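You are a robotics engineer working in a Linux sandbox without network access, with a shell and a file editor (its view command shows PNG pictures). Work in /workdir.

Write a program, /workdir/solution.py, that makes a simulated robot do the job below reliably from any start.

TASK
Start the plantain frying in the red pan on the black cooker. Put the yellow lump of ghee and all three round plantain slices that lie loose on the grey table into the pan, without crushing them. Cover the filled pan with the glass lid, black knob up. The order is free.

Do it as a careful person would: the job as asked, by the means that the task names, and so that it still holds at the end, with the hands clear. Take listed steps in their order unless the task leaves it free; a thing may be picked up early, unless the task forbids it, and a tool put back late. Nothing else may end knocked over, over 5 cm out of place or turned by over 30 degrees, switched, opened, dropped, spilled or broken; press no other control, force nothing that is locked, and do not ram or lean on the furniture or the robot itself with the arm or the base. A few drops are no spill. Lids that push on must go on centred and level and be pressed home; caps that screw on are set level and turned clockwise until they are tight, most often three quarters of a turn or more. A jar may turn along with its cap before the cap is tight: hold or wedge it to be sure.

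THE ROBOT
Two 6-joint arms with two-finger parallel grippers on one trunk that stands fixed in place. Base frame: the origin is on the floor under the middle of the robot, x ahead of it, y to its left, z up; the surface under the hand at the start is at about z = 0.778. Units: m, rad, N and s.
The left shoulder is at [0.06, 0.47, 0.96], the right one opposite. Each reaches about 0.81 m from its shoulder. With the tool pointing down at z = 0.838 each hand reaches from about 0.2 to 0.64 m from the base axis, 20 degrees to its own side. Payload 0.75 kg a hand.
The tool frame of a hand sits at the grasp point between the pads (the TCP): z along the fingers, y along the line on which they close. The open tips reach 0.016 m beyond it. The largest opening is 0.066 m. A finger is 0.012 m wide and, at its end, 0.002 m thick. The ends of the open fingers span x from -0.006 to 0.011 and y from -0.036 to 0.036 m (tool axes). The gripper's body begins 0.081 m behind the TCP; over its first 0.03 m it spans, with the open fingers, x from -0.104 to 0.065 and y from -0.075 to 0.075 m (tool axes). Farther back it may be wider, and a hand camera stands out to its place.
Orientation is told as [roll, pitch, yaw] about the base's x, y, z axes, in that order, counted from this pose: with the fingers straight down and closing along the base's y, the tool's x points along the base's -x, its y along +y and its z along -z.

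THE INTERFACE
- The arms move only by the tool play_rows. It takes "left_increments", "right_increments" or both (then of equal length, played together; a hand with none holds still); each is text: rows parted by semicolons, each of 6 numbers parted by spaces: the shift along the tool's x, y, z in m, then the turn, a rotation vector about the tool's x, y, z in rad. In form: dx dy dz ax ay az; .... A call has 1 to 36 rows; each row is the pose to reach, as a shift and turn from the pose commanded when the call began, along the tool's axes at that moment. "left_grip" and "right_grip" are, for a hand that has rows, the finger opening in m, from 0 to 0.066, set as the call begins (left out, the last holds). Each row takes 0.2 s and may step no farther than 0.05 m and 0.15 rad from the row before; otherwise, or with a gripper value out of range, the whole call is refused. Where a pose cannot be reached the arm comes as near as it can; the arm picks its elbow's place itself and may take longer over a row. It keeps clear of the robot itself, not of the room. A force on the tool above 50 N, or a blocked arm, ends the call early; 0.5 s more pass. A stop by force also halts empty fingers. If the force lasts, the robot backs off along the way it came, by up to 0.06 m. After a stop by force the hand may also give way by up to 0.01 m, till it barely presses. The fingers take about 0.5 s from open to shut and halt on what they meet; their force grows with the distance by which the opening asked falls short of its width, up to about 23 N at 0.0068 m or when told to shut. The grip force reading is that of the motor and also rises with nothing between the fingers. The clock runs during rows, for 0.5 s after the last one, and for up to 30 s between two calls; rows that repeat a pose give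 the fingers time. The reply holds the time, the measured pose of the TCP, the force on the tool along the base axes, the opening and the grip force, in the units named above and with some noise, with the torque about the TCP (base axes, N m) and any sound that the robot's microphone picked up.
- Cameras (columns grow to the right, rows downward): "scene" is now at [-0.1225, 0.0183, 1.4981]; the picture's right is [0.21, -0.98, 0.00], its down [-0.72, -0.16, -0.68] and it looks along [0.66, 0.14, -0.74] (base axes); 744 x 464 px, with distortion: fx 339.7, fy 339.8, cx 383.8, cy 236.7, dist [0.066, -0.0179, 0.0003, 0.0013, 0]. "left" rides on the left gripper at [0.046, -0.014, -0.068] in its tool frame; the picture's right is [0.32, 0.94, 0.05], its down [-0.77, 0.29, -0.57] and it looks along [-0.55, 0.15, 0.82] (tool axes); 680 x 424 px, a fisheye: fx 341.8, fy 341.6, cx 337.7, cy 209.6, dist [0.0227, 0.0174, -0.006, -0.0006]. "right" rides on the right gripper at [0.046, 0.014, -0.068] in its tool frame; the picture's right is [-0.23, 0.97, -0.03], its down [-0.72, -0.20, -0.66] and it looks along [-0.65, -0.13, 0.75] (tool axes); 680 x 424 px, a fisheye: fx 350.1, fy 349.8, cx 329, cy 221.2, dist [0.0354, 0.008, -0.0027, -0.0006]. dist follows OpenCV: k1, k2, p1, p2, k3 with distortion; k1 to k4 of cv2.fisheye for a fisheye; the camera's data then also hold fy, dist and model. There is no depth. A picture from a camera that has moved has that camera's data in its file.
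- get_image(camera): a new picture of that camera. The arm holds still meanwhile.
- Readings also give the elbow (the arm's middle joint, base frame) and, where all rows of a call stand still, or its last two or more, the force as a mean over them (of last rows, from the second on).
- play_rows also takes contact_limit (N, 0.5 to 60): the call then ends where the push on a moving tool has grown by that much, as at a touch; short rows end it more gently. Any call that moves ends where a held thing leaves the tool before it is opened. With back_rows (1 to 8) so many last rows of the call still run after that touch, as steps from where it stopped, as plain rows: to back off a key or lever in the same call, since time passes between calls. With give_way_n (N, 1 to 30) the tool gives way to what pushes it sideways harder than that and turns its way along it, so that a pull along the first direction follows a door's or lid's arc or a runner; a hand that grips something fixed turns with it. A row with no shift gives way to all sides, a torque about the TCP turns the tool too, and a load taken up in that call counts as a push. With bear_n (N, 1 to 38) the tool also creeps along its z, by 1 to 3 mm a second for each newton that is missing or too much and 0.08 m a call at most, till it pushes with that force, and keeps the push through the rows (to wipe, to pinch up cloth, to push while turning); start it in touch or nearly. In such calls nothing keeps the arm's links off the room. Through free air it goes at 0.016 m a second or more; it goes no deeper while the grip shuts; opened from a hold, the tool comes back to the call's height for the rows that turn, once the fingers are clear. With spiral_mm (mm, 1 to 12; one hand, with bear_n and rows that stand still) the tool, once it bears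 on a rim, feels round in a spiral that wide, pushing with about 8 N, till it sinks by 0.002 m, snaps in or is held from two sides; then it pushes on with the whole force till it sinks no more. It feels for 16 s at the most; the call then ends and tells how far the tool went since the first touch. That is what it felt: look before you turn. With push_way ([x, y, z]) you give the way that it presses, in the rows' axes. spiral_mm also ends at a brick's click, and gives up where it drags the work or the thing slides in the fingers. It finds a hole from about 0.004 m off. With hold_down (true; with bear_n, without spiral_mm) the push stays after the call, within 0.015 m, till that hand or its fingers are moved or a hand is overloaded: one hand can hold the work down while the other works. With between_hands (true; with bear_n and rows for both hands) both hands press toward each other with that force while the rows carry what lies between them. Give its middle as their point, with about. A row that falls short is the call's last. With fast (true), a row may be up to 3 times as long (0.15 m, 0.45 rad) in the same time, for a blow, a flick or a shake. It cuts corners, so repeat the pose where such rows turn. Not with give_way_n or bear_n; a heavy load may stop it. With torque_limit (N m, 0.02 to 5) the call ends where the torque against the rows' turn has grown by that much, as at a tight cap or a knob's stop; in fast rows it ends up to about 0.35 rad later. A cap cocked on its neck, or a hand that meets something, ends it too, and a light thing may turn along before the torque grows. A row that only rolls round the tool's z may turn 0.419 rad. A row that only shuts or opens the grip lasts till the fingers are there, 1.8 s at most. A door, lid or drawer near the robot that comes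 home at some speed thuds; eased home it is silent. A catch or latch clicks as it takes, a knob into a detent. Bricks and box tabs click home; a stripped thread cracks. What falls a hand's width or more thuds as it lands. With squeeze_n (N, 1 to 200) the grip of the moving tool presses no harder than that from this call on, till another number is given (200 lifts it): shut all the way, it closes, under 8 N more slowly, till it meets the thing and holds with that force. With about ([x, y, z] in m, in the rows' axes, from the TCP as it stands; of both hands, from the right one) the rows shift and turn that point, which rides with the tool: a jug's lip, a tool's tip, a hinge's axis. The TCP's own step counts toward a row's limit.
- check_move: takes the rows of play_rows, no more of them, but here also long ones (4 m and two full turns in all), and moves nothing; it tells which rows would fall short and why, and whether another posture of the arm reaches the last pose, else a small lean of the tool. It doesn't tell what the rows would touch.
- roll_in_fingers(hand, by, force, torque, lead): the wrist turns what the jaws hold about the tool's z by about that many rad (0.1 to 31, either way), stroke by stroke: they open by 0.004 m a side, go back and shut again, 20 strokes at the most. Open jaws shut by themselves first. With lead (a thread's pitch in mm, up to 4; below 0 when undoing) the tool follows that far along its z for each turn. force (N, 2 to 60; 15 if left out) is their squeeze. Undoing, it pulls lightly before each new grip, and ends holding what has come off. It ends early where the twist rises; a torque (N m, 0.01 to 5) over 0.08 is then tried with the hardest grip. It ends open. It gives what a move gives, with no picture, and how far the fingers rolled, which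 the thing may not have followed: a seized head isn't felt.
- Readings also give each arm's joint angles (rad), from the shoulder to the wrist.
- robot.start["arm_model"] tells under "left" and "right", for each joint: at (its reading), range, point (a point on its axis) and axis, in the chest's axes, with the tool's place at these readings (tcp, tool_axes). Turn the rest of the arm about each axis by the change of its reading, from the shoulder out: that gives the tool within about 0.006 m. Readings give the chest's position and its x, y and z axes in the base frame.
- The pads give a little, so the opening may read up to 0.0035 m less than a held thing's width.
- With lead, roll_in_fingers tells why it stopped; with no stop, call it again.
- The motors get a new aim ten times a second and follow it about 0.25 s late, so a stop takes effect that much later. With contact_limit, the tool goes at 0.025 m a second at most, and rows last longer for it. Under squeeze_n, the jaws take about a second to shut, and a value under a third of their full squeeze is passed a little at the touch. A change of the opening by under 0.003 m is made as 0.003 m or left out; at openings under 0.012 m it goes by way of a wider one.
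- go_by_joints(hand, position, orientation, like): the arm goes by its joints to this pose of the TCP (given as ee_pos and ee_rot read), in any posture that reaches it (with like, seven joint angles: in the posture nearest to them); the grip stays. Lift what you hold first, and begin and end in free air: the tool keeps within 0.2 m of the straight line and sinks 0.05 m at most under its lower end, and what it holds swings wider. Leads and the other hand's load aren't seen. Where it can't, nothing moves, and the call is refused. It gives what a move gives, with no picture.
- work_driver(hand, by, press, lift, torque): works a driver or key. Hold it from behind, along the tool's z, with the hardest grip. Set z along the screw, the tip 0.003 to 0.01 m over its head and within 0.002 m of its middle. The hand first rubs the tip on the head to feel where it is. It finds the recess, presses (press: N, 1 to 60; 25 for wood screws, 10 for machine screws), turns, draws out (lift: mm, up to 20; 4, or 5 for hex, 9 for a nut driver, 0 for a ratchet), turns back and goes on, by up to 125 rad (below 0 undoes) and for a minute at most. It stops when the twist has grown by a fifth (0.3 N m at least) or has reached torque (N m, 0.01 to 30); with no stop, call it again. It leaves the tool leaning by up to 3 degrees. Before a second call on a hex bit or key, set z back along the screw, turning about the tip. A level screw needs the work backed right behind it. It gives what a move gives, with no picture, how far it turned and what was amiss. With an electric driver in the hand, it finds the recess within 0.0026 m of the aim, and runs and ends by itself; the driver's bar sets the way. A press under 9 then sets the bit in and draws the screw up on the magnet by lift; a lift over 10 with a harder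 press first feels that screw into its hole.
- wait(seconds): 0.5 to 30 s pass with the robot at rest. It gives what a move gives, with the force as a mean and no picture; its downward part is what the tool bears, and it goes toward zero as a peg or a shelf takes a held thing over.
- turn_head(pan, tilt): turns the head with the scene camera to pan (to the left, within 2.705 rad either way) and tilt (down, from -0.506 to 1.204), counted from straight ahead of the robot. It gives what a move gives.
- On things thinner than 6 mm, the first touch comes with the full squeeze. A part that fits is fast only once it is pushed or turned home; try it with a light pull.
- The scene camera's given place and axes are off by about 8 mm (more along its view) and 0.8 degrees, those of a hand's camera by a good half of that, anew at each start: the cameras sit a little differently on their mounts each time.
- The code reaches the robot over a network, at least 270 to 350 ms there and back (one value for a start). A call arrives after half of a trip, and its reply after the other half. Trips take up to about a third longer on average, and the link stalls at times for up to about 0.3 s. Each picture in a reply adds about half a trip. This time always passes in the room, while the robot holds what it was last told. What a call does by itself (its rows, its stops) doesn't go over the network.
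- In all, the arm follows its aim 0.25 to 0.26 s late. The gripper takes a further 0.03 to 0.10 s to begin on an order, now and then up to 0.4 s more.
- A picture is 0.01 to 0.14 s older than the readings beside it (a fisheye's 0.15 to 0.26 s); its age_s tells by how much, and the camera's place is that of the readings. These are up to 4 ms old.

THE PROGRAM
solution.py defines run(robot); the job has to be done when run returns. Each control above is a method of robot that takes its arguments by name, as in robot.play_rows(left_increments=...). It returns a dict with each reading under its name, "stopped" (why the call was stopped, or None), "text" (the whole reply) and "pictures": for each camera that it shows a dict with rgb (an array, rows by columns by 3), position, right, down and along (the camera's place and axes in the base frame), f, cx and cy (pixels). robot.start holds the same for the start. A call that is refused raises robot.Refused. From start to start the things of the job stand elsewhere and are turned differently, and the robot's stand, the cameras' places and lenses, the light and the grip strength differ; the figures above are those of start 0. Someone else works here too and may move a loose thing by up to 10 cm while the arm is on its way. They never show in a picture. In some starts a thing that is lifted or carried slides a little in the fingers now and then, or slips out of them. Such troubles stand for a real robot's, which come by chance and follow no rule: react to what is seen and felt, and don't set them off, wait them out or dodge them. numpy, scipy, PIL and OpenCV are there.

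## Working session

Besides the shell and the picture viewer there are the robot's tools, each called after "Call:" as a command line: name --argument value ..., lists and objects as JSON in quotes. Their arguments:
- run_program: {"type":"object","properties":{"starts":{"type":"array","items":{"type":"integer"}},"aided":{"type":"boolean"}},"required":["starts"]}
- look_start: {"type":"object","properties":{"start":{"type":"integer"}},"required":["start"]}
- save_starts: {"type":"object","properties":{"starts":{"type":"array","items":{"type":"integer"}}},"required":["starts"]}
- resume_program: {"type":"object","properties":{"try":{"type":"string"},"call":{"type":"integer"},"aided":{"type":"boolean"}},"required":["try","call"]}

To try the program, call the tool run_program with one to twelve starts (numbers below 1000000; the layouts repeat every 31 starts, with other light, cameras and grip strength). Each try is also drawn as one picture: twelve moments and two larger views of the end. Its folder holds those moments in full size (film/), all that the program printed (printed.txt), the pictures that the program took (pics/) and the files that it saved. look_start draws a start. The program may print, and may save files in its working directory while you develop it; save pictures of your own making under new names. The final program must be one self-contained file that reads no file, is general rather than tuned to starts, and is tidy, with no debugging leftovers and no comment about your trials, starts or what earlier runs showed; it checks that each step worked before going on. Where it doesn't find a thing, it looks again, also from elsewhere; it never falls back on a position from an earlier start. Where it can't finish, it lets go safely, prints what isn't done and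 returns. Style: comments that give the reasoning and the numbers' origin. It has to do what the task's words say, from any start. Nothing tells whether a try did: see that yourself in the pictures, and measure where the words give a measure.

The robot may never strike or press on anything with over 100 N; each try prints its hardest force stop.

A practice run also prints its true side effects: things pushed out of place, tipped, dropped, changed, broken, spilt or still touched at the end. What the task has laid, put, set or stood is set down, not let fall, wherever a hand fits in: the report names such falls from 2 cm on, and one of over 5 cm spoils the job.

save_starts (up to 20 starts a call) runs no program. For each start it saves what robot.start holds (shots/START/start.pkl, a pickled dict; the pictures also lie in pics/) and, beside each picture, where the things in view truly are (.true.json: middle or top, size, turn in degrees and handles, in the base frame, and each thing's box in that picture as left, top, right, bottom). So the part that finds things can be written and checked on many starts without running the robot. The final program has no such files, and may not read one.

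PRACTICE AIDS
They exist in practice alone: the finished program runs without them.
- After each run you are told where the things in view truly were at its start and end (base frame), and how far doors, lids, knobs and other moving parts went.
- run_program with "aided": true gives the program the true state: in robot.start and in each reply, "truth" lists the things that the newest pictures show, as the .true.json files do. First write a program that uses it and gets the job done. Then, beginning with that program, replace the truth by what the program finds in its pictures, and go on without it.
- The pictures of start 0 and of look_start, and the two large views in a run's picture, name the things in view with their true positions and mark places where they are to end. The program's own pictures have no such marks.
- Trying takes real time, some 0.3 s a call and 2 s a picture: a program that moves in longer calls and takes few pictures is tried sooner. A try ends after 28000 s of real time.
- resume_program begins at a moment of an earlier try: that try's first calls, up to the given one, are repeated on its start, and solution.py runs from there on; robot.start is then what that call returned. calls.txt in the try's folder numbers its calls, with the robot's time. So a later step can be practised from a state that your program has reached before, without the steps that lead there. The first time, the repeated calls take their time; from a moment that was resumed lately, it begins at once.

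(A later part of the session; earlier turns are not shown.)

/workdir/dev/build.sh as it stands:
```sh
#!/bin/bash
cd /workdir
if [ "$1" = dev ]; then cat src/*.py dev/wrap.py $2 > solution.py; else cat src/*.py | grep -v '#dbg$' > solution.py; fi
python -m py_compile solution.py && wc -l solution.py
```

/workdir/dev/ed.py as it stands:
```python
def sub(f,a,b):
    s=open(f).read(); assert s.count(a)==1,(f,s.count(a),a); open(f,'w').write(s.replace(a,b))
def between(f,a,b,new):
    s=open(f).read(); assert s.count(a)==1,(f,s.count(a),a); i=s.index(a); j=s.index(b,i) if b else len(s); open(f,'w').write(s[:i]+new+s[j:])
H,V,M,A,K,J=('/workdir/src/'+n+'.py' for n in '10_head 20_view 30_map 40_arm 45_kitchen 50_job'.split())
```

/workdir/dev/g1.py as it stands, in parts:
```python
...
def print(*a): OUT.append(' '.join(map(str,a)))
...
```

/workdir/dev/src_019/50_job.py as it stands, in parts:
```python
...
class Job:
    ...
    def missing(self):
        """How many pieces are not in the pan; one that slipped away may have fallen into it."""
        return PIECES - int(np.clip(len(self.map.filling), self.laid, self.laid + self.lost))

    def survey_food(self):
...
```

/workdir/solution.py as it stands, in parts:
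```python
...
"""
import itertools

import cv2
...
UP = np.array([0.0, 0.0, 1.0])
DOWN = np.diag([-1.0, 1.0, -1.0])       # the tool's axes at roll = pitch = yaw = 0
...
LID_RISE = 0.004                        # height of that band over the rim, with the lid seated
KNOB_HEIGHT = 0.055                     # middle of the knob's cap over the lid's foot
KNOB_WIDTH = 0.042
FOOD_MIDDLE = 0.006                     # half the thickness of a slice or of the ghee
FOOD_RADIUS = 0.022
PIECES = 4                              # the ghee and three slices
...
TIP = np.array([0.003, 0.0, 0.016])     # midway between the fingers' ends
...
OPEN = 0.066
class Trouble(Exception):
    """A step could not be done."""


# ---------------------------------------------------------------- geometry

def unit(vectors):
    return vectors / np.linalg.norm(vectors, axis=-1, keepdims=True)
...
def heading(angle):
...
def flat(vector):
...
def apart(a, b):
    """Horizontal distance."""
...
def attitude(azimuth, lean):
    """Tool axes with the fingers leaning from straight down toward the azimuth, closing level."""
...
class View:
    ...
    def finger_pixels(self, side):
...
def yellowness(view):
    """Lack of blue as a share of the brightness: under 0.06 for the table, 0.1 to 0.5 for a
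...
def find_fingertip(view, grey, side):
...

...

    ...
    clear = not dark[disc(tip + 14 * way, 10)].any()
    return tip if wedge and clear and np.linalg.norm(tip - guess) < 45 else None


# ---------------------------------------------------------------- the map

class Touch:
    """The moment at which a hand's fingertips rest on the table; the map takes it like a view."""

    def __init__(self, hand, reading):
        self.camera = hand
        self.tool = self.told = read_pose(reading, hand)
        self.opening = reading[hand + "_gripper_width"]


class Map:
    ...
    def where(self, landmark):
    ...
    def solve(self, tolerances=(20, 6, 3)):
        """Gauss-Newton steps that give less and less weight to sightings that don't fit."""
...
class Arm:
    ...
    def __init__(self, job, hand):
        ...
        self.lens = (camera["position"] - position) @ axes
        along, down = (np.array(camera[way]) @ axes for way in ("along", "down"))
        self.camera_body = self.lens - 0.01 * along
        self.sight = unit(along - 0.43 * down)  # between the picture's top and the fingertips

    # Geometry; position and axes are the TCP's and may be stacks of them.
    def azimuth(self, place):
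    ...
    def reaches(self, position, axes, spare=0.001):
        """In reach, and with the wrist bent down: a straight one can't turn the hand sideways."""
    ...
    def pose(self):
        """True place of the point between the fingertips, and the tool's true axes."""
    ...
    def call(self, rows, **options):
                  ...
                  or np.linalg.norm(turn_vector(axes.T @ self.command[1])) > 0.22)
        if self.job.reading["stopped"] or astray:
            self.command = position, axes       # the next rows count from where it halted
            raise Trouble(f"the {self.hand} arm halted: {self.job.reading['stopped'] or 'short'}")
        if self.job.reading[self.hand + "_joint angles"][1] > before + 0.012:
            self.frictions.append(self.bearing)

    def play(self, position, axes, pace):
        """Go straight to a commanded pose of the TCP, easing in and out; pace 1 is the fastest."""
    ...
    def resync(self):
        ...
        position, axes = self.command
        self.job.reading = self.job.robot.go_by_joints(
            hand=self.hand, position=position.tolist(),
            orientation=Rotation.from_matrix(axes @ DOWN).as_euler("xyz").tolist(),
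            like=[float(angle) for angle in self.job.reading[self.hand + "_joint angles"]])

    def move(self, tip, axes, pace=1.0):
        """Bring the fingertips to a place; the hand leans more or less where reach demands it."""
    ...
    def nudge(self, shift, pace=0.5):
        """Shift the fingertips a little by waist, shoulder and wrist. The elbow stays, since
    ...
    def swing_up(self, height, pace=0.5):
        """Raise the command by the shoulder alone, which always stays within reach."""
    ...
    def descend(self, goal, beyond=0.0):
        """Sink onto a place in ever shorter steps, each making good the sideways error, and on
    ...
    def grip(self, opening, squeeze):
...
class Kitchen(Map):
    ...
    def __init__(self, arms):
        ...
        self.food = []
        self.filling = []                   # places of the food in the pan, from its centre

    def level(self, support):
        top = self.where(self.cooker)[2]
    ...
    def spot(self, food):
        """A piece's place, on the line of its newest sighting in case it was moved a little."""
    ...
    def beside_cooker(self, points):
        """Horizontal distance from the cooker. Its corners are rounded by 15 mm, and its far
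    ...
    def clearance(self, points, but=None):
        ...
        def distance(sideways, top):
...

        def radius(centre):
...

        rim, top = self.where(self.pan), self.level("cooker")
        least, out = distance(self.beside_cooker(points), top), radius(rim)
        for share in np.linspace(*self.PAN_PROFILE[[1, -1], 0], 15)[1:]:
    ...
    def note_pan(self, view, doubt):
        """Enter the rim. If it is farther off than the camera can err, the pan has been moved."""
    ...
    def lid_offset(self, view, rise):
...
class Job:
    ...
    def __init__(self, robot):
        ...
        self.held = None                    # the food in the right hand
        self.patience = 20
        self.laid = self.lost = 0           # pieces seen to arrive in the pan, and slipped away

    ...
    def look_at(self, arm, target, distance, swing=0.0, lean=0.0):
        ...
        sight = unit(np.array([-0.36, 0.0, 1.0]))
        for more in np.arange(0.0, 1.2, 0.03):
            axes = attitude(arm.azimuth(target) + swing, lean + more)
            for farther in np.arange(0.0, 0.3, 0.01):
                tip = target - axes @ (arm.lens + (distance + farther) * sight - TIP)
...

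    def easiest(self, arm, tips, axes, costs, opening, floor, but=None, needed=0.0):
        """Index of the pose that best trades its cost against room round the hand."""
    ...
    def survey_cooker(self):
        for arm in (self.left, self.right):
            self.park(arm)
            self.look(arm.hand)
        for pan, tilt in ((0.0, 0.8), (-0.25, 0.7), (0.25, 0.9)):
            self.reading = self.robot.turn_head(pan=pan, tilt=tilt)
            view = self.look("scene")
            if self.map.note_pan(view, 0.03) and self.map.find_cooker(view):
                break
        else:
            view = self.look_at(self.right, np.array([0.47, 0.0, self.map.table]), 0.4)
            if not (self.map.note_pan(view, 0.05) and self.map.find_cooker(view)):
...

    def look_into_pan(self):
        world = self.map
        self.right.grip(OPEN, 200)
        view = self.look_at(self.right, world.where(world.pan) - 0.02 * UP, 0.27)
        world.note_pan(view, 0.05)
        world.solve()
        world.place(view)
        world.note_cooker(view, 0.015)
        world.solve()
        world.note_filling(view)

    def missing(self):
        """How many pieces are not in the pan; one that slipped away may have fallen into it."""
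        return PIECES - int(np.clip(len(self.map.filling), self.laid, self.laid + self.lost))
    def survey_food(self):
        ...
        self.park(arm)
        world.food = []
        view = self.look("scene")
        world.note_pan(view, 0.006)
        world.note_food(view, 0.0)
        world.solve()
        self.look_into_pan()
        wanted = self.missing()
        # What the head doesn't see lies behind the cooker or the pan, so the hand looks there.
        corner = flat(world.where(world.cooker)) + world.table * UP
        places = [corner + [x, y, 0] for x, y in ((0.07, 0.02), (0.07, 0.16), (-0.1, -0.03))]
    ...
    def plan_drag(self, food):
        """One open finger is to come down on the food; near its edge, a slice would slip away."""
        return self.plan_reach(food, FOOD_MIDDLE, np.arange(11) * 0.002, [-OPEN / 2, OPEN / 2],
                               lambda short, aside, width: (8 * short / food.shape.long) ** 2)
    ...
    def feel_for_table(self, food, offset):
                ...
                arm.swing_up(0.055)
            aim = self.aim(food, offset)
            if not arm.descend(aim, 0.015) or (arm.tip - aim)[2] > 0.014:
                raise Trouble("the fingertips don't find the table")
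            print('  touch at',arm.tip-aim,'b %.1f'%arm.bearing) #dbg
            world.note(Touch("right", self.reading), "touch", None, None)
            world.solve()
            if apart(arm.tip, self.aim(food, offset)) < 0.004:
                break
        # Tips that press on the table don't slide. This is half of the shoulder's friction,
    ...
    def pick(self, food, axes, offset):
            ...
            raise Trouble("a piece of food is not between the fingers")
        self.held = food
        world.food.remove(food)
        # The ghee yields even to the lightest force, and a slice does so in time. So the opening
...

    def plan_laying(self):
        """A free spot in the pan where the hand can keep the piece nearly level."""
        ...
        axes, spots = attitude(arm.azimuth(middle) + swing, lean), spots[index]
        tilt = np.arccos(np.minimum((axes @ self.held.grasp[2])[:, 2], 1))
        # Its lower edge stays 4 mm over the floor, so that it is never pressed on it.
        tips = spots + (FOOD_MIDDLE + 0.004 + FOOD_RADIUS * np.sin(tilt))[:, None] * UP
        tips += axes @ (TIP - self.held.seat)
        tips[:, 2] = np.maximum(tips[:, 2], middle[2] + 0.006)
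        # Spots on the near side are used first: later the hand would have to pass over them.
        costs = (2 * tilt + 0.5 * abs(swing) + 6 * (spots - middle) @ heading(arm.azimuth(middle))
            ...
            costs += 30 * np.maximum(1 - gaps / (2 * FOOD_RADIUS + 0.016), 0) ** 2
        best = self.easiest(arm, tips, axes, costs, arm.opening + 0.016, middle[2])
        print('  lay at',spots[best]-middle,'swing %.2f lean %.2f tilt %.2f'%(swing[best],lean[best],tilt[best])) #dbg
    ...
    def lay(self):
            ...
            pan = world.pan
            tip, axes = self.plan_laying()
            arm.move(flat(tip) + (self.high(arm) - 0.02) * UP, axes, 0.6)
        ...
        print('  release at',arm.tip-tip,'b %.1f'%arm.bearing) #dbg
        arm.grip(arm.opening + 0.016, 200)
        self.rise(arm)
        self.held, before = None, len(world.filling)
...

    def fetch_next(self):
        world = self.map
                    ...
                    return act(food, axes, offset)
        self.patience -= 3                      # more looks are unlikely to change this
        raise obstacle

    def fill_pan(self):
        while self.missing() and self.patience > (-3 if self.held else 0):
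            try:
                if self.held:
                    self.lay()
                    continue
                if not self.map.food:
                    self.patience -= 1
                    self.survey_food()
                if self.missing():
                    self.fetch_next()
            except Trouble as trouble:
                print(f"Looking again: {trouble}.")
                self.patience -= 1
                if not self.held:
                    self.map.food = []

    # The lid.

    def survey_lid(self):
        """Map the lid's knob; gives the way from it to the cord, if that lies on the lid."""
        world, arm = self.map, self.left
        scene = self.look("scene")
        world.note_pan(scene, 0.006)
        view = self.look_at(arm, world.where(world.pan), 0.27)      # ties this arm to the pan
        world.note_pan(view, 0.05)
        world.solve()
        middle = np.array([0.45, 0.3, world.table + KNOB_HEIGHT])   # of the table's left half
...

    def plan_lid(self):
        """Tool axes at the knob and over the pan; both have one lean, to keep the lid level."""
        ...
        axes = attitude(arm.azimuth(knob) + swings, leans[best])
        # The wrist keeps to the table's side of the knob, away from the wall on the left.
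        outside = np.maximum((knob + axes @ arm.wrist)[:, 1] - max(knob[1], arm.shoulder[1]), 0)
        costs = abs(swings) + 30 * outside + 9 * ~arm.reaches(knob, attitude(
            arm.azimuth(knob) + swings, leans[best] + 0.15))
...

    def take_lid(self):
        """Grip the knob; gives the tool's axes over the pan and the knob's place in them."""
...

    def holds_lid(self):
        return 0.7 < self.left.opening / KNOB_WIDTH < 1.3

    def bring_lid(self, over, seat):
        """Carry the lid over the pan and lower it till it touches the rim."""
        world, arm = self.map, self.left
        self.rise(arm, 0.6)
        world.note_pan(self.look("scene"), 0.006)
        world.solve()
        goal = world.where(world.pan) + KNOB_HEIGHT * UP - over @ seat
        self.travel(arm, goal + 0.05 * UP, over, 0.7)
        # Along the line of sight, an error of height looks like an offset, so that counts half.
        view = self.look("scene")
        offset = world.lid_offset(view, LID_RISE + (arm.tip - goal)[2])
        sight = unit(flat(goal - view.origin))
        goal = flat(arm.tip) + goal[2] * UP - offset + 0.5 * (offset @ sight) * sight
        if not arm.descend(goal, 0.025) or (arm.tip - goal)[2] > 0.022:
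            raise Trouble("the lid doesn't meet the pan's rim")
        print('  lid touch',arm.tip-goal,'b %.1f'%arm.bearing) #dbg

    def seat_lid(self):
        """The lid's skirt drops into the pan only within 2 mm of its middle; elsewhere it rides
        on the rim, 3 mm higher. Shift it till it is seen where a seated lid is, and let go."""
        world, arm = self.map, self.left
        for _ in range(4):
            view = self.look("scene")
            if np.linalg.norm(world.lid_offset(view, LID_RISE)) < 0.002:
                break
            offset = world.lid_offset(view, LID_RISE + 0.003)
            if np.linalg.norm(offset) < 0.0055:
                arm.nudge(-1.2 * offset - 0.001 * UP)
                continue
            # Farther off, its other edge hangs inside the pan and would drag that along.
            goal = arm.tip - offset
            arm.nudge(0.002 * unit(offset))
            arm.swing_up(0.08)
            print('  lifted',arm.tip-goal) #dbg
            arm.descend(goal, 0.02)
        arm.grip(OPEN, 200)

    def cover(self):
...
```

```bash
cd /workdir; dev/gr.sh runs/01[5789]_start* | grep '==\|GHEE' | cut -c1-175 | paste -sd' ' | sed 's/== runs\//\n/g' | cut -c1-330
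```

```text
015_start1 sw 0.96 lean 0.63 w 42 w 42 GHEE T [0 0 1] b 4.5 E [2 1 0] b -1.4 h 1.00 o 66 G [2 1 0] o 34 b -1.4 h 1.00 o 34 h 1.00 o 34 N5  
015_start14 
015_start16 
015_start21 sw 0.66 lean 0.81 short 7 aside 0 w 42 w 43 GHEE T [1 -1 0] b 4.8 E [3 -2 3] b 0.3 h 1.00 o 66 G [3 -2 3] o 36 b -0.1 h 1.00 o 36 h 1.00 o 36 N5 Looking again: the lid is no l 
015_start23 sw 0.84 lean 0.84 short 4 aside -4 w 42 w 42 GHEE T [-1 0 -3] b 4.4 E [0 2 -0] b -1.2 h 1.00 o 65 G [1 1 -0] o 42 b -1.3 G [1 2 1] o 35 b 0.5 h 0.98 o 35 h 0.98 o 35 N6  
015_start28 sw 0.72 lean 0.77 roll -0.14 short 11 aside -4 w 42 w 42 GHEE T [2 -0 10] b 4.4 E [1 -3 1] b -1.1 h 0.69 o 66 G [-1 -2 -1] o 32 b -1.5 drawn [-22 -41 9] 32 N3  sw 0.48 lean 0.77 w 42 w 43 GHEE T [-0 2 -2] b 4.6 E [1 2 0] b -1.9 h 1.00 o 66 G [1 2 1] o 36 b -1.9 h 1.00 o 36 h 1.00 o 36 N7 Looking again: the lid is no 
015_start3 
015_start4 sw 0.90 lean 0.77 w 42 w 42 GHEE T [1 -0 -0] b 4.5 E [1 2 1] b -0.2 h 1.00 o 66 G [2 2 1] o 34 b -1.5 h 1.00 o 34 h 1.00 o 34 N6  
015_start6 sw 0.78 lean 0.77 roll -0.07 w 41 w 42 GHEE T [1 0 0] b 6.8 E [5 2 7] b 1.8 h 0.98 o 66 G [5 3 8] o 36 b 1.7 h 0.76 o 35 h 0.12 o 35 N3 Looking again: a piece of food has slip sw 0.78 lean 0.81 short 4 aside 0 w 42 w 42 GHEE T [-2 1 -0] b 5.2 E [0 1 4] b -0.3 h 1.00 o 66 G [0 0 1] o 34 b 0.1 h 0.86 o 34 h 0.98 o 34 N8
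015_start8 sw 0.66 lean 0.88 w 42 w 43 GHEE T [-1 -0 -1] b 4.5 E [0 -0 -0] b 1.4 h 1.00 o 66 G [-0 0 -0] o 64 b 0.3 G [-0 1 0] o 51 b -1.2 G [0 1 0] o 36 b -2.6 h 1.00 o 36 h 1.00 o 36 N 
017_start10 sw 0.90 lean 0.60 w 41 w 42 GHEE T [-0 1 -0] b 4.7 E [1 1 0] b 0.1 h 1.00 o 66 G [1 1 1] o 34 b -0.6 h 1.00 o 34 h 1.00 o 34 N8  
017_start11 sw 0.84 lean 0.70 w 41 w 43 GHEE T [-1 2 0] b 4.2 E [-0 2 1] b -0.6 h 1.00 o 66 G [-0 2 0] o 61 b -0.5 G [0 2 0] o 55 b -2.2 G [1 2 2] o 45 b -2.8 G [2 2 2] o 36 b -4.9 h 0.06 sw 0.90 lean 0.63 w 42 w 41 GHEE T [2 1 0] b 5.6 E [2 2 1] b 0.5 h 1.00 o 66 G [1 2 0] o 64 b 1.5 G [1 2 0] o 63 b -0.2 G [1 2 0] o 63 b -1.6 
017_start12 sw 0.90 lean 0.77 w 42 w 43 GHEE T [1 0 0] b 4.5 E [2 1 2] b -1.1 h 1.00 o 66 G [1 1 0] o 61 b -0.5 G [3 1 3] o 44 b -0.7 G [3 2 5] o 36 b -1.8 h 1.00 o 36 h 1.00 o 36 N7  
017_start17 sw 0.84 lean 0.81 w 42 w 43 GHEE T [2 1 -0] b 6.1 E [3 2 1] b -0.0 h 1.00 o 66 G [4 2 1] o 60 b -0.8 G [3 2 1] o 56 b -1.0 G [4 2 2] o 45 b -2.7 G [4 2 2] o 34 b -4.1 h 1.00 o 
017_start34 sw 0.66 lean 0.81 short 4 aside 0 w 41 w 42 GHEE Looking again: the fingertips don't find the table. N3  sw 0.60 lean 0.81 short 4 aside 0 w 42 w 43 GHEE T [-0 -1 -0] b 5.4 E [0 -1 0] b -1.0 h 1.00 o 66 G [1 -2 0] o 46 b -0.5 G [1 -2 0] o 39 b -0.2 Looking again: the right arm ha 
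017_start45 sw 0.60 lean 0.88 roll -0.14 short 14 aside -8 w 43 w 43 GHEE Looking again: the fingertips don't find the table. Looking again: the right arm halted: stopped in row 7 (right  
017_start47 sw 0.54 lean 0.84 roll -0.14 short 18 aside -8 w 42 w 42 GHEE T [4 -2 7] b 5.2 T [1 -1 6] b 5.7 E [1 -1 4] b 0.6 h 0.41 o 66 Looking again: a piece of food is not between the  
017_start54 sw 0.84 lean 0.84 roll -0.07 short 0 aside -4 w 42 w 43 GHEE T [1 0 -0] b 4.6 E [3 1 0] b -0.1 h 1.00 o 66 G [3 1 0] o 64 b -0.6 G [3 1 0] o 64 b -2.4 G [3 1 0] o 51 b -3.6 G  
017_start59 sw 0.78 lean 0.84 short 14 aside -4 w 43 w 44 GHEE T [1 -2 -0] b 4.8 E [1 -2 -0] b 0.7 h 0.98 o 66 G [2 -2 -0] o 63 b 0.4 G [2 1 1] o 49 b -0.9 G [1 2 1] o 34 b -1.7 drawn [-2 sw 1.02 lean 0.77 short 11 aside 0 w 41 w 40 GHEE T [0 1 -1] b 6.0 E [0 2 0] b 0.3 h 1.00 o 66 G [0 2 0] o 33 b 0.4 Looking again: the right a
017_start9 sw 0.84 lean 0.77 w 42 w 42 GHEE T [0 1 -1] b 5.5 E [2 2 2] b 0.2 h 1.00 o 66 G [2 2 3] o 34 b 0.0 h 1.00 o 34 h 1.00 o 34 N5  
018_start14 
018_start16 
018_start45 sw 0.50 lean 0.93 short 14 aside -33 w 45 w 44 GHEE drawn from [0 1 5] b 5.2 drawn [15 -36 -2] b 4.1 N3  sw 0.50 lean 0.93 short 2 aside 0 w 49 w 51 GHEE T [-1 -1 -1] b 6.0 E [-0 0 1] b 0.1 h 1.00 o 66 G [0 0 2] o 44 b 0.3 h 0.02 o 44 Looking again: the fingers missed a piece of  sw 0.50 lean 0.93 short 2 aside 0 w 5
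018_start47 sw 0.36 lean 0.88 short 12 aside -33 w 45 w 43 GHEE drawn from [-0 1 4] b 4.1 drawn [22 -38 -3] b 3.3 
019_start10 sw 0.90 lean 0.58 w 42 w 42 GHEE T [1 1 -0] b 6.4 E [4 2 3] b 0.9 h 1.00 o 66 G [7 4 8] o 2 b 0.6 h 0.69 o 2 h 0.69 o 1 N9 
019_start12 sw 0.95 lean 0.73 w 42 w 43 GHEE T [-1 0 1] b 4.9 E [-2 0 0] b -0.6 h 1.00 o 66 G [-0 -1 1] o 12 b -0.1 h 0.91 o 9 h 0.92 o 8 N7 
019_start14 sw 0.50 lean 0.95 short 8 aside -33 w 45 w 45 GHEE drawn from [-0 0 6] b 5.3 drawn [15 -37 -2] b 4.4 N3  sw 0.54 lean 0.90 short 6 aside -4 w 41 w 47 GHEE T [4 -0 -1] b 5.3 T [2 -1 0] b 5.7 E [3 -0 2] b -0.2 h 1.00 o 66 G [3 -1 3] o 38 b 0.7 h 0.33 o 38 Looking again: the fingers 
019_start16 sw 0.41 lean 0.98 short 6 aside -33 w 45 w 46 GHEE drawn from [1 0 4] b 4.9 drawn [22 -38 -2] b 4.4 N3  sw 0.45 lean 0.88 w 48 w 50 GHEE T [0 0 0] b 4.8 E [0 1 0] b -0.6 h 1.00 o 66 G [1 1 0] o 60 b 0.2 G [1 1 0] o 41 b -1.3 h 0.92 o 40 h 0.88 o 40 N4 
019_start45 sw 0.50 lean 0.98 short 10 aside -33 w 45 w 45 GHEE drawn from [-0 -1 -0] b 5.5 drawn [15 -35 -2] b 3.8 N3  
019_start47 sw 0.41 lean 0.93 short 6 aside -33 w 45 w 45 GHEE drawn from [-0 0 6] b 4.5 drawn [23 -37 -1] b 3.5 N3  sw 0.45 lean 0.85 short 2 aside 0 w 52 w 52 GHEE T [1 1 0] b 4.7 E [2 2 1] b -1.9 h 1.00 o 66 G [2 2 1] o 42 b -2.1 h 0.22 o 45 Looking again: the fingers missed a piece of fo sw 0.50 lean 0.88 short 8 aside -7 w 
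```

```bash
cd /workdir && cat > dev/moves2.py <<'E'
import sys,pickle,numpy as np
for d in sys.argv[1:]:
    L=pickle.load(open(d+'/log.pkl','rb'));known=[];first={}
    z0=None;out=[]
    for i,(n,k,r) in enumerate(L):
        for t in r.get('truth') or []:
            c=np.array(t['centre'])
            if t['name']=='plantain slice':
                z0=z0 or c[2]
                if abs(c[2]-z0)<0.003 and not any(np.linalg.norm(c-q)<0.015 for _,q in known): known.append((i,c))
            elif t['name'] not in ('red kadai pan','glass pan lid','ghee lump'):
                f=first.setdefault(t['name'],c)
                if np.linalg.norm(c-f)>0.01: out.append((t['name'],i));first[t['name']]=c
    if len(known)>3 or out: print(d[5:],[(i,np.round(c[:2],3).tolist()) for i,c in known],out[:3])
E
python dev/moves2.py runs/01[2-9]_start* 2>&1 | cut -c1-260
```

```text
012_start0 [(0, [0.618, -0.288]), (0, [0.593, -0.358]), (0, [0.676, -0.249]), (76, [0.593, -0.378])] [('cashew', 16), ('cashew', 17), ('cashew', 18)]
012_start2 [(0, [0.625, -0.207]), (0, [0.606, -0.279]), (0, [0.68, -0.162]), (117, [0.268, -0.454])] [('cashew', 21), ('cashew', 21), ('cashew', 21)]
012_start3 [(0, [0.662, -0.189]), (0, [0.632, -0.257]), (0, [0.723, -0.154])] [('cashew', 15), ('cashew', 16), ('cashew', 16)]
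013_start0 [(0, [0.618, -0.288]), (0, [0.593, -0.358]), (0, [0.676, -0.249]), (77, [0.591, -0.376])] [('cashew', 16), ('cashew', 17), ('cashew', 18)]
013_start1 [(0, [0.638, -0.279]), (0, [0.616, -0.351]), (0, [0.694, -0.237])] [('cashew', 17), ('cashew', 18), ('cashew', 18)]
013_start2 [(0, [0.625, -0.207]), (0, [0.606, -0.279]), (0, [0.68, -0.162])] [('cashew', 21), ('cashew', 21), ('cashew', 21)]
013_start5 [(0, [0.638, -0.288]), (0, [0.616, -0.359]), (0, [0.695, -0.246])] [('cashew', 18), ('cashew', 19), ('cashew', 19)]
013_start7 [(0, [0.611, -0.278]), (0, [0.583, -0.347]), (0, [0.67, -0.24])] [('cashew', 20), ('cashew', 20), ('cashew', 20)]
014_start0 [(0, [0.618, -0.288]), (0, [0.593, -0.358]), (0, [0.676, -0.249])] [('cashew', 16), ('cashew', 17), ('cashew', 18)]
014_start1 [(0, [0.638, -0.279]), (0, [0.616, -0.351]), (0, [0.694, -0.237])] [('cashew', 17), ('cashew', 18), ('cashew', 18)]
014_start14 [(0, [0.72, -0.239]), (0, [0.703, -0.311]), (0, [0.773, -0.193])] [('cashew', 16), ('cashew', 20), ('cashew', 20)]
014_start16 [(0, [0.665, -0.15]), (0, [0.649, -0.223]), (0, [0.717, -0.103]), (106, [0.701, -0.112])] [('cashew', 20), ('cashew', 20), ('cashew', 20)]
014_start2 [(0, [0.625, -0.207]), (0, [0.606, -0.279]), (0, [0.68, -0.162])] [('cashew', 21), ('cashew', 21), ('cashew', 21)]
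014_start4 [(0, [0.651, -0.26]), (0, [0.63, -0.331]), (0, [0.706, -0.217])] [('cashew', 21), ('cashew', 21), ('cashew', 21)]
014_start5 [(0, [0.638, -0.288]), (0, [0.616, -0.359]), (0, [0.695, -0.246])] [('cashew', 18), ('cashew', 18), ('cashew', 19)]
014_start6 [(0, [0.68, -0.272]), (0, [0.654, -0.341]), (0, [0.739, -0.234])] [('cashew', 96), ('cashew', 96), ('cashew', 97)]
015_start1 [(0, [0.638, -0.279]), (0, [0.616, -0.351]), (0, [0.694, -0.237])] [('cashew', 17), ('cashew', 18), ('cashew', 18)]
015_start14 [(0, [0.72, -0.239]), (0, [0.703, -0.311]), (0, [0.773, -0.193])] [('cashew', 20), ('cashew', 20), ('cashew', 20)]
015_start16 [(0, [0.665, -0.15]), (0, [0.649, -0.223]), (0, [0.717, -0.103])] [('cashew', 20), ('cashew', 20), ('cashew', 20)]
015_start21 [(0, [0.68, -0.235]), (0, [0.65, -0.303]), (0, [0.741, -0.2])] [('lid', 79), ('lid', 80), ('lid', 80)]
015_start23 [(0, [0.679, -0.269]), (0, [0.662, -0.341]), (0, [0.732, -0.223])] [('cashew', 21), ('cashew', 21), ('cashew', 21)]
015_start28 [(0, [0.684, -0.251]), (0, [0.668, -0.323]), (0, [0.737, -0.205])] [('cashew', 20), ('cashew', 20), ('cashew', 21)]
015_start3 [(0, [0.662, -0.189]), (0, [0.632, -0.257]), (0, [0.723, -0.154])] [('cashew', 15), ('cashew', 16), ('cashew', 16)]
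015_start4 [(0, [0.651, -0.26]), (0, [0.63, -0.331]), (0, [0.706, -0.217])] [('cashew', 21), ('cashew', 21), ('cashew', 21)]
015_start6 [(0, [0.68, -0.272]), (0, [0.654, -0.341]), (0, [0.739, -0.234])] [('cashew', 97), ('cashew', 97), ('cashew', 98)]
015_start8 [(0, [0.663, -0.222]), (0, [0.633, -0.29]), (0, [0.725, -0.187])] [('cashew', 15), ('cashew', 16), ('cashew', 16)]
017_start10 [(0, [0.606, -0.221]), (0, [0.586, -0.292]), (0, [0.661, -0.177])] [('cashew', 20), ('cashew', 20), ('cashew', 20)]
017_start11 [(0, [0.647, -0.268]), (0, [0.619, -0.337]), (0, [0.707, -0.231])] [('cashew', 21), ('cashew', 21), ('cashew', 21)]
017_start12 [(0, [0.653, -0.255]), (0, [0.634, -0.327]), (0, [0.708, -0.21])] [('cashew', 15), ('cashew', 16), ('cashew', 16)]
017_start17 [(0, [0.642, -0.215]), (0, [0.625, -0.288]), (0, [0.696, -0.17])] [('cashew', 21), ('cashew', 22), ('cashew', 22)]
017_start34 [(0, [0.663, -0.189]), (0, [0.632, -0.257]), (0, [0.723, -0.154])] [('cashew', 17), ('cashew', 18), ('cashew', 18)]
017_start45 [(0, [0.72, -0.239]), (0, [0.703, -0.311]), (0, [0.773, -0.193])] [('cashew', 20), ('cashew', 20), ('cashew', 20)]
017_start47 [(0, [0.665, -0.15]), (0, [0.649, -0.223]), (0, [0.717, -0.103]), (261, [0.722, -0.075])] [('cashew', 21), ('cashew', 21), ('cashew', 21)]
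017_start54 [(0, [0.679, -0.269]), (0, [0.662, -0.341]), (0, [0.732, -0.223])] [('cashew', 20), ('cashew', 20), ('cashew', 20)]
017_start59 [(0, [0.684, -0.251]), (0, [0.668, -0.323]), (0, [0.737, -0.205])] [('cashew', 21), ('cashew', 21), ('cashew', 21)]
017_start9 [(0, [0.638, -0.226]), (0, [0.617, -0.298]), (0, [0.694, -0.184])] [('cashew', 21), ('cashew', 21), ('cashew', 21)]
018_start14 [(0, [0.72, -0.239]), (0, [0.703, -0.311]), (0, [0.773, -0.193])] [('cashew', 21), ('cashew', 21), ('cashew', 21)]
018_start16 [(0, [0.665, -0.15]), (0, [0.649, -0.223]), (0, [0.717, -0.103]), (161, [0.692, -0.129])] [('cashew', 21), ('cashew', 21), ('cashew', 21)]
018_start45 [(0, [0.72, -0.239]), (0, [0.703, -0.311]), (0, [0.773, -0.193]), (94, [0.743, -0.215])] [('cashew', 20), ('cashew', 20), ('cashew', 20)]
018_start47 [(0, [0.665, -0.15]), (0, [0.649, -0.223]), (0, [0.717, -0.103]), (205, [0.733, -0.103])] [('cashew', 21), ('cashew', 21), ('cashew', 21)]
019_start10 [(0, [0.606, -0.221]), (0, [0.586, -0.292]), (0, [0.661, -0.177])] [('cashew', 20), ('cashew', 20), ('cashew', 20)]
019_start12 [(0, [0.653, -0.255]), (0, [0.634, -0.327]), (0, [0.708, -0.21])] [('cashew', 15), ('cashew', 16), ('cashew', 16)]
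019_start14 [(0, [0.72, -0.239]), (0, [0.703, -0.311]), (0, [0.773, -0.193]), (97, [0.743, -0.218])] [('cashew', 21), ('cashew', 21), ('cashew', 21)]
019_start16 [(0, [0.665, -0.15]), (0, [0.649, -0.223]), (0, [0.717, -0.103]), (100, [0.69, -0.131])] [('cashew', 20), ('cashew', 20), ('cashew', 20)]
019_start45 [(0, [0.72, -0.239]), (0, [0.703, -0.311]), (0, [0.773, -0.193]), (93, [0.744, -0.216])] [('cashew', 20), ('cashew', 20), ('cashew', 20)]
019_start47 [(0, [0.665, -0.15]), (0, [0.649, -0.223]), (0, [0.717, -0.103]), (91, [0.692, -0.129])] [('cashew', 21), ('cashew', 21), ('cashew', 21)]
```

```bash
cd /workdir && dev/build.sh >/dev/null && cat > dev/cling.py <<'E'
import sys,pickle,re,numpy as np
sys.path.insert(0,'/workdir')
from solution import *
for d in sys.argv[1:]:
    L=pickle.load(open(d+'/log.pkl','rb'))
    tr=[l for l in open(d+'/trace.txt') if '[pic' in l or 'filling' in l]
    calls=[int(re.search(r'call (\d+)',a).group(1)) for a,b in zip(tr,tr[1:]) if 'filling' in b]
    class R: start=L[0][2]
    job=Job(R);o=[]
    for i,(n,k,r) in enumerate(L):
        if n=='get_image':
            if k['camera']=='right' and (i in calls or i<40):
                v=job.view_of('right',r)
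                if i in calls:
                    y=yellowness(v);f=[]
                    for side in (1,-1):
                        tip=v.finger_pixels(side)[0];rr,cc=np.indices(y.shape);dist=np.hypot(cc-tip[0],rr-tip[1])
                        dep=ndimage.distance_transform_edt(y>0.25)
                        f.append(dep[dist<dep+45].max())
                    o.append('%.0f'%max(f))
        else: job.reading=r
    print(d[5:],*o)
E
python dev/cling.py runs/01[79]_start* 2>&1 | cut -c1-120
```

```text
017_start10 0 0 22 22 20
017_start11 0 0 21 19 11 0
017_start12 0 0 21 12 17
017_start17 0 0 0 0 1 21
017_start34 0 24 24 23 22 23
017_start45 14 14 21 21
017_start47 14 24 0 10 9 10 4 5 10 13 0 0 0 0 15 0
017_start54 0 0 23 22 8
017_start59 0 18 16 15 12 15 6
017_start9 0 0 22 22 20
019_start10 0 0 0 0 0 13 13
019_start12 0 0 21 21 14
019_start14 12 0 21 0 20 11 39 36
019_start16 14 12 21 21 22 21 22
019_start45 14 14 22 22 22 22 14 21 16 21
019_start47 13 0 0 11 20 0 0 16
```

```bash
cd /workdir/dev && python - <<'E'
from ed import *
sub(H,'import itertools\n','import contextlib\nimport itertools\n')
sub(H,'''    """A step could not be done."""
''','''    """A step could not be done."""


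class Bump(Trouble):
    """A hand has met something where it expected free room."""
''')
sub(V,'''    return tip if wedge and clear and np.linalg.norm(tip - guess) < 45 else None
''','''    return tip if wedge and clear and np.linalg.norm(tip - guess) < 45 else None


def find_clinging(view):
    """The side of the open finger from which ghee hangs, or 0. So near the lens it is 75 pixels
    wide, while food in the pan below is under 50."""
    depth = ndimage.distance_transform_edt(yellowness(view) > 0.25)
    for side in (1, -1):
        column, row = view.finger_pixels(side)[0]
        if (np.linalg.norm(np.argwhere(depth > 30) - [row, column], axis=1) < 80).any():
            return side
    return 0
''')
sub(A,'''        along, down = (np.array(camera[way]) @ axes for way in ("along", "down"))
        self.camera_body = self.lens - 0.01 * along
        self.sight = unit(along - 0.43 * down)  # between the picture's top and the fingertips
''','''        along, right, down = (np.array(camera[way]) @ axes for way in ("along", "right", "down"))
        self.camera_body = self.lens - 0.01 * along
        # The freest line of sight is midway between the fingers, and between their tips and the
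        # picture's top.
        between = TIP - self.lens
        self.sight = unit(along + (between @ right) / (between @ along) * right - 0.43 * down)
        self.rest = None                        # the pose in which what it holds was last supported
''')
sub(A,'''        if self.job.reading["stopped"] or astray:
            self.command = position, axes       # the next rows count from where it halted
            raise Trouble(f"the {self.hand} arm halted: {self.job.reading['stopped'] or 'short'}")
''','''        reason = self.job.reading["stopped"] or astray * "it fell short"
        if reason:
            self.command = position, axes       # the next rows count from where it halted
            kind = Trouble if "held thing" in reason else Bump
            raise kind(f"the {self.hand} arm halted: {reason}")
''')
sub(A,'''        self.job.reading = self.job.robot.go_by_joints(
            hand=self.hand, position=position.tolist(),
            orientation=Rotation.from_matrix(axes @ DOWN).as_euler("xyz").tolist(),
            like=[float(angle) for angle in self.job.reading[self.hand + "_joint angles"]])
''','''        with contextlib.suppress(self.job.robot.Refused):
            self.job.reading = self.job.robot.go_by_joints(
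                hand=self.hand, position=position.tolist(),
                orientation=Rotation.from_matrix(axes @ DOWN).as_euler("xyz").tolist(),
                like=[float(angle) for angle in self.job.reading[self.hand + "_joint angles"]])
''')
sub(K,'''        self.filling = []                   # places of the food in the pan, from its centre
''','''        self.filling = []                   # places of the food in the pan, from its centre
        self.berth = 0.0                    # the cooker counts as so much larger once it was bumped
''')
sub(K,'''distance(self.beside_cooker(points), top), radius(rim)''','''distance(self.beside_cooker(points) - self.berth, top), radius(rim)''')

sub(J,'''        self.patience = 20
''','''        self.patience = 20                  # each survey and each mishap with the food uses some up
''')
sub(J,'''        for more in np.arange(0.0, 1.2, 0.03):
            axes = attitude(arm.azimuth(target) + swing, lean + more)
''','''        for turned, more in itertools.product((swing, 0.0), np.arange(0.0, 1.2, 0.03)):
            axes = attitude(arm.azimuth(target) + turned, lean + more)
''')
sub(J,'''    def easiest(self''','''    def back_off(self):
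        """The cooker's corner can hook into a finger's lattice. So after a bump beside it the
        hand leaves sideways before it rises, and keeps farther off from then on."""
        world, arm = self.map, self.right
        if arm.tip[2] < world.level("cooker") and world.beside_cooker(arm.tip) < 0.1:
            world.berth += 0.003
            arm.nudge(0.012 * heading(arm.azimuth(arm.tip) - np.pi / 2))

    def let_go(self, arm):
        """Open the fingers; what they still hold is first put back where it last rested."""
        if arm.rest and arm.opening > 0.02:
            tip, axes = arm.rest
            if apart(arm.tip, tip) > 0.1:
                self.travel(arm, tip + self.OVER * UP, axes, 0.6)
            elif np.linalg.norm(arm.tip - tip) > 0.015:
                arm.move(tip + self.OVER * UP, axes, 0.3)
            arm.descend(tip)
        arm.rest = None
        arm.grip(OPEN, 200)

    def easiest(self''')
between(J,'    def look_into_pan(self):','        world.note_pan(view, 0.05)','''    def look_into_pan(self):
        """Map the pan and its filling. Ghee that still clings to a finger goes in first."""
        world, arm = self.map, self.right
        arm.grip(OPEN, 200)
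        for dips in range(4):
            view = self.look_at(arm, world.where(world.pan) - 0.02 * UP, 0.27)
            if not find_clinging(view):
                break
            self.melt_off(find_clinging(view))
        else:
            raise Trouble("food clings to a finger")
        self.laid += dips > 0
''')
sub(J,'''        self.park(arm)
        world.food = []
        view = self.look("scene")
        world.note_pan(view, 0.006)
        world.note_food(view, 0.0)
        world.solve()
        self.look_into_pan()
        wanted = self.missing()
''','''        world.food = []
        self.look_into_pan()
        self.park(arm)
        view = self.look("scene")
        world.note_pan(view, 0.006)
        world.note_food(view, 0.0)
        world.solve()
        wanted = self.missing()
''')
sub(J,'''        return self.plan_reach(food, FOOD_MIDDLE, np.arange(11) * 0.002, [-OPEN / 2, OPEN / 2],''',
'''        return self.plan_reach(food, 0.01, np.arange(11) * 0.002, [-OPEN / 2, OPEN / 2],''')
sub(J,'''            aim = self.aim(food, offset)
            if not arm.descend(aim, 0.015) or (arm.tip - aim)[2] > 0.014:
                raise Trouble("the fingertips don't find the table")
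''','''            aim = self.aim(food, offset)
            if not arm.descend(aim, 0.015):
                raise Trouble("the fingertips don't find the table")
            # Pictures give the table's height within 1 cm, an earlier touch within 3 mm.
            felt = any(isinstance(view, Touch) for view in world.sightings)
            if (arm.tip - aim)[2] > (0.007 if felt else 0.014):
                raise Bump("something stops the hand above the table")
''')
between(J,'''        self.held = food
        world.food.remove(food)''','''    def plan_laying''','''        self.held, arm.rest = food, arm.pose()
        world.food.remove(food)
        # The ghee yields even to the lightest force, and a slice does so in time. So the opening
        # stops the fingers too: 3.5 mm for the pads' give, and 2 mm a side to nip the food.
        # Ghee that lies lengthwise between them is too thin at its ends to be held there.
        nipped = (min(width, food.shape.short + 0.001) if self.is_ghee(food) else width) - 0.0075
        # Tips that still drag on the table get more force, yet less than the 7 N that dent food.
        for squeeze in (1.8, 3.2, 4.5, 4.5):
            arm.grip(nipped, squeeze)
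            print('  gripped',arm.tip-self.aim(food, offset),'opening',arm.opening,'b %.1f'%arm.bearing) #dbg
            if arm.opening < nipped + 0.0065:
                break
            arm.swing_up(0.003, 0.1)
        self.look('right') #dbg

    def drag(self, food, axes, offset):
        """Lay a fingertip on a piece that can't be taken where it lies, and draw it out from
        behind the cooker or nearer."""
        world, arm = self.map, self.right
        self.hover(food, axes, offset)
        arm.descend(self.aim(food, offset), 0.0 if self.is_ghee(food) else 0.006)
        world.food = []
        tip=arm.tip;print('  drawn from',arm.tip-self.aim(food, offset),'b %.1f'%arm.bearing);self.look('right') #dbg
        if world.beside_cooker(world.spot(food)) < 0.1:
            arm.nudge(0.06 * heading(arm.azimuth(arm.tip) - np.pi / 2), 0.15)
            print('  drawn',arm.tip-tip,'b %.1f'%arm.bearing);self.look('right') #dbg
            return
        for _ in range(4):
            # On the way in, the shoulder has to rise, and the piece would bear all its friction.
            # The motor takes most of that over, at about 1 N m for each 5 mm of command.
            arm.swing_up(0.005 * (arm.bearing + 2.0))
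            position, axes = arm.command
            arm.play(position - 0.01 * heading(arm.azimuth(position) + 0.5), axes, 0.15)
            print('  drawn',arm.tip-tip,'b %.1f'%arm.bearing) #dbg
        self.look('right') #dbg

    def lift(self):
        """Raise the food slowly by a finger's breadth, and see that it has come along."""
        arm, floor = self.right, self.map.level(self.held.support)
        for _ in range(3):
            if arm.tip[2] < floor + 0.018:
                arm.swing_up(0.03, 0.2)
        if not self.sees_in_hand(self.held):
            self.held = arm.rest = None
            arm.grip(OPEN, 200)
            raise Trouble("the fingers missed a piece of food")

''')
sub(J,'''    def plan_laying(self):''','''    def plan_laying(self, grasp, seat):''')
sub(J,'(axes @ self.held.grasp[2])','(axes @ grasp[2])')
sub(J,'''        # Its lower edge stays 4 mm over the floor, so that it is never pressed on it.
        tips = spots + (FOOD_MIDDLE + 0.004 + FOOD_RADIUS * np.sin(tilt))[:, None] * UP
        tips += axes @ (TIP - self.held.seat)
        tips[:, 2] = np.maximum(tips[:, 2], middle[2] + 0.006)
''','''        # Piece and fingertips stay just clear of the floor: pressed on it, they would drag the pan.
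        tips = spots + (FOOD_MIDDLE + 0.005 + FOOD_RADIUS * np.sin(tilt))[:, None] * UP
        tips += axes @ (TIP - seat)
        tips[:, 2] = np.maximum(tips[:, 2], middle[2] + 0.008)
''')
sub(J,'''        best = self.easiest(arm, tips, axes, costs, arm.opening + 0.016, middle[2])''','''        best = self.easiest(arm, tips, axes, costs, min(arm.opening + 0.016, OPEN), middle[2])''')
sub(J,'tip, axes = self.plan_laying()','tip, axes = self.plan_laying(food.grasp, food.seat)')
between(J,'''        arm.grip(arm.opening + 0.016, 200)
''','''    def fetch_next''','''        laid, filled = self.laid, len(world.filling)
        self.held = arm.rest = None
        self.lost += 1                          # till it is seen in the pan
        arm.grip(arm.opening + 0.016, 200)
        self.rise(arm)
        self.look_into_pan()
        if self.laid == laid and not (arrived and len(world.filling) > filled):
            raise Trouble("a piece of food has slipped away")
        self.laid, self.lost = laid + 1, self.lost - 1

    def melt_off(self, side):
        """Rest the ghee that hangs from a finger on the hot pan's floor till it comes away."""
        arm = self.right
        tip, axes = self.plan_laying(arm.pose()[1], TIP + [0.0, side * OPEN / 2, 0.005])
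        self.travel(arm, tip + self.OVER * UP, axes, 0.6)
        arm.descend(tip)
        self.reading = self.robot.wait(seconds=30)

''')
between(J,'''        self.patience -= 3 ''','''    # The lid.''','''        self.patience -= 3                      # more looks are unlikely to change this
        raise obstacle

    def fill_pan(self):
        """Put the food in. If patience runs out, the map holds what is still seen outside."""
        bumped = False
        while self.missing():
            try:
                if bumped:
                    bumped = False
                    self.back_off()
                if self.held:
                    self.lay()
                    continue
                if not self.map.food:
                    self.patience -= 1
                    self.survey_food()
                if self.patience <= 0 or not self.missing():
                    return
                self.fetch_next()
            except Trouble as trouble:
                bumped = isinstance(trouble, Bump)
                self.patience -= 4 if bumped else 1
                if self.patience < -4:
                    raise
                print(f"Looking again: {trouble}.")
                if not self.held:
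                    self.map.food = []

''')
between(J,'''    def take_lid(self):''',None,'''    def holds_lid(self):
        return 0.7 < self.left.opening / KNOB_WIDTH < 1.3

    def grip_knob(self, knob, axes):
        """Grip the knob from nearby; gives its place from the fingertips, in the tool's axes."""
        arm = self.left
        # The glass is 22 mm under the cap's middle; tips that touch it would drag the lid.
        goal = knob + axes @ [0.001, 0.0, 0.014]
        arm.move(goal + self.OVER * UP, axes, 0.5)
        if arm.descend(goal) and (arm.tip - goal)[2] > 0.012:
            raise Bump("something stops the hand above the knob")
        arm.grip(0.0, 200)
        print('  gripped knob',arm.tip-goal,arm.opening,'b %.1f'%arm.bearing);self.look('left') #dbg
        if not self.holds_lid():
            raise Trouble("the fingers missed the knob")
        tip, grasp = arm.rest = arm.pose()
        return (knob - tip) @ grasp * [1, 0, 1]

    def take_lid(self, wary):
        """Take the lid from the table; gives the tool's axes over the pan and the knob's seat."""
        world, arm = self.map, self.left
        cord = self.survey_lid()
        axes, over = self.plan_lid()
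        knob = world.knob
        view = self.look_closely(arm, world.where(knob), axes)
        if not world.note_knob(view, world.where(knob), 0.02) or world.knob != knob:
            raise Trouble("the lid is no longer where it was")
        report(self,'lid hover') #dbg
        seat = self.grip_knob(world.where(knob), axes)
        if wary and not cord.any():             # an unseen cord would come from the cooker
            cord = unit(flat(world.where(world.pan) - world.where(knob)))
        if cord.any():                          # lifted where it lies, the lid would take it along
            tip, axes = arm.pose()
            arm.move(tip - 0.04 * cord + 0.035 * UP, axes, 0.3)
            print('  sidestep',arm.tip-tip) #dbg
        return over, seat

    def retake_lid(self):
        """Grip the lid on the pan. Black on black, the knob doesn't show; the band tells where
        it is."""
        world, arm = self.map, self.left
        knob = world.where(world.pan) + (KNOB_HEIGHT - 0.003) * UP
        knob += world.lid_offset(self.look("scene"), LID_RISE + 0.003)
        over = self.plan_over_pan()
        self.travel(arm, knob + self.OVER * UP, over)
        self.grip_knob(knob, over)

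    def bring_lid(self, over, seat):
        """Carry the lid over the pan and lower it till it touches the rim."""
        world, arm = self.map, self.left
        self.rise(arm, 0.6)
        world.note_pan(self.look("scene"), 0.006)
        world.solve()
        goal = world.where(world.pan) + KNOB_HEIGHT * UP - over @ seat
        self.travel(arm, goal + 0.05 * UP, over, 0.7)
        # Along the line of sight, an error of height looks like an offset, so that counts half.
        view = self.look("scene")
        offset = world.lid_offset(view, LID_RISE + (arm.tip - goal)[2])
        sight = unit(flat(goal - view.origin))
        goal = flat(arm.tip) + goal[2] * UP - offset + 0.5 * (offset @ sight) * sight
        if not self.holds_lid():
            raise Trouble("the lid has slipped away")
        if not arm.descend(goal, 0.025) or (arm.tip - goal)[2] > 0.022:
            raise Trouble("the lid doesn't meet the pan's rim")
        arm.rest = arm.pose()
        print('  lid touch',arm.tip-goal,'b %.1f'%arm.bearing) #dbg

    def seat_lid(self):
        """The lid's skirt drops into the pan only within 2 mm of its middle; elsewhere it rides
        on the rim, 3 mm higher. Shift it till it is seen where a seated lid is, and let go."""
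        world, arm = self.map, self.left
        for _ in range(4):
            view = self.look("scene")
            if np.linalg.norm(world.lid_offset(view, LID_RISE)) < 0.002:
                break
            offset = world.lid_offset(view, LID_RISE + 0.003)
            if np.linalg.norm(offset) < 0.0055:
                arm.nudge(-1.2 * offset - 0.001 * UP)
                continue
            # Farther off, its other edge hangs inside the pan and would drag that along.
            goal = arm.tip - offset
            arm.nudge(0.002 * unit(offset))
            arm.swing_up(0.08)
            print('  lifted',arm.tip-goal) #dbg
            arm.descend(goal, 0.02)
        if not self.holds_lid():
            raise Trouble("the lid has slipped away")
        arm.grip(OPEN, 200)

    def lid_is_on(self, within):
        return np.linalg.norm(self.map.lid_offset(self.look("scene"), LID_RISE)) < within

    def cover(self):
        """Put the lid on the pan; tells whether it is seen to sit there with the hand gone."""
        world, arm = self.map, self.left
        on_pan = False
        for attempt in range(6):
            try:
                if on_pan:
                    self.retake_lid()
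                else:
                    self.bring_lid(*self.take_lid(wary=attempt > 0))
                for again in range(3):
                    if again:
                        arm.grip(0.0, 200)
                    self.seat_lid()
                    if self.lid_is_on(0.004):
                        break
                on_pan, arm.rest = True, None
                self.park(arm)
                if self.lid_is_on(0.008):
                    return True
            except Trouble as trouble:
                print(f"Looking again: {trouble}.")
                had_lid = arm.rest is not None
                self.let_go(arm)
                on_pan = had_lid and apart(arm.tip, world.where(world.pan)) < 0.06
                self.park(arm)
        return False

    def do(self):
        covered = False
        try:
            self.survey_cooker()
            self.fill_pan()
            self.park(self.right)
            # Food that is found nowhere has most likely fallen in unseen, so the lid goes on.
            covered = not (self.missing() and self.map.food) and self.cover()
        except (Trouble, self.robot.Refused) as trouble:
            print(f"Giving up: {trouble}.")
            for arm, step in itertools.product((self.left, self.right), (self.let_go, self.park)):
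                with contextlib.suppress(Trouble, self.robot.Refused):
                    step(arm)
        if self.missing():
            print(f"Not done: {self.missing()} of the {PIECES} pieces were not seen in the pan.")
        if not covered:
            print("Not done: the pan is not covered.")


def run(robot):
    Job(robot).do()
''')
between(J,'''    def plan_lid(self):''','''        # The wrist keeps''','''    def plan_over_pan(self):
        """The most upright tool axes that reach the knob of a seated lid."""
        world, arm = self.map, self.left
        knob, leans = world.where(world.pan) + KNOB_HEIGHT * UP, np.arange(0.0, 0.75, 0.03)
        axes = attitude(arm.azimuth(knob), leans)
        return axes[self.easiest(arm, knob + axes @ TIP, axes, leans, KNOB_WIDTH, world.table)]

    def plan_lid(self):
        """Tool axes at the knob and over the pan; both have one lean, to keep the lid level."""
        world, arm = self.map, self.left
        knob, over = world.where(world.knob), self.plan_over_pan()
        lean, swings = np.arccos(min(-over[2, 2], 1)), np.arange(-1.6, 1.7, 0.1)
        axes = attitude(arm.azimuth(knob) + swings, lean)
''')
between(J,'''        costs = abs(swings) + 30 * outside''','''    def holds_lid''','''        # A hand that reaches the knob with more lean, too, has reach to spare for the lift.
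        spare = arm.reaches(knob, attitude(arm.azimuth(knob) + swings, lean + 0.15))
        costs = abs(swings) + 30 * outside + 9 * ~spare
        best = self.easiest(arm, knob + axes @ TIP, axes, costs, OPEN, world.table)
        print('  lid lean %.2f swing %.2f'%(lean,swings[best])) #dbg
        return axes[best], over

''')
E
cd /workdir; cat > dev/foodonly.py <<'E'
def _run(robot):
    job=Job(robot);job.patience=12
    job.survey_cooker();job.fill_pan();job.park(job.right);print('Missing',job.missing())
E
dev/build.sh dev; python -m pyflakes solution.py 2>/dev/null | head
```

```text
1709 solution.py
```

```bash
cd /workdir/dev && python - <<'E'
from ed import *
sub(J,'''        return PIECES - int(np.clip(len(self.map.filling), self.laid, self.laid + self.lost))
''','''        inside = np.clip(len(self.map.filling), self.laid, self.laid + self.lost)
        return max(PIECES - int(inside), 0)
''')
E
cd ..; dev/build.sh dev
```

```text
1710 solution.py
```

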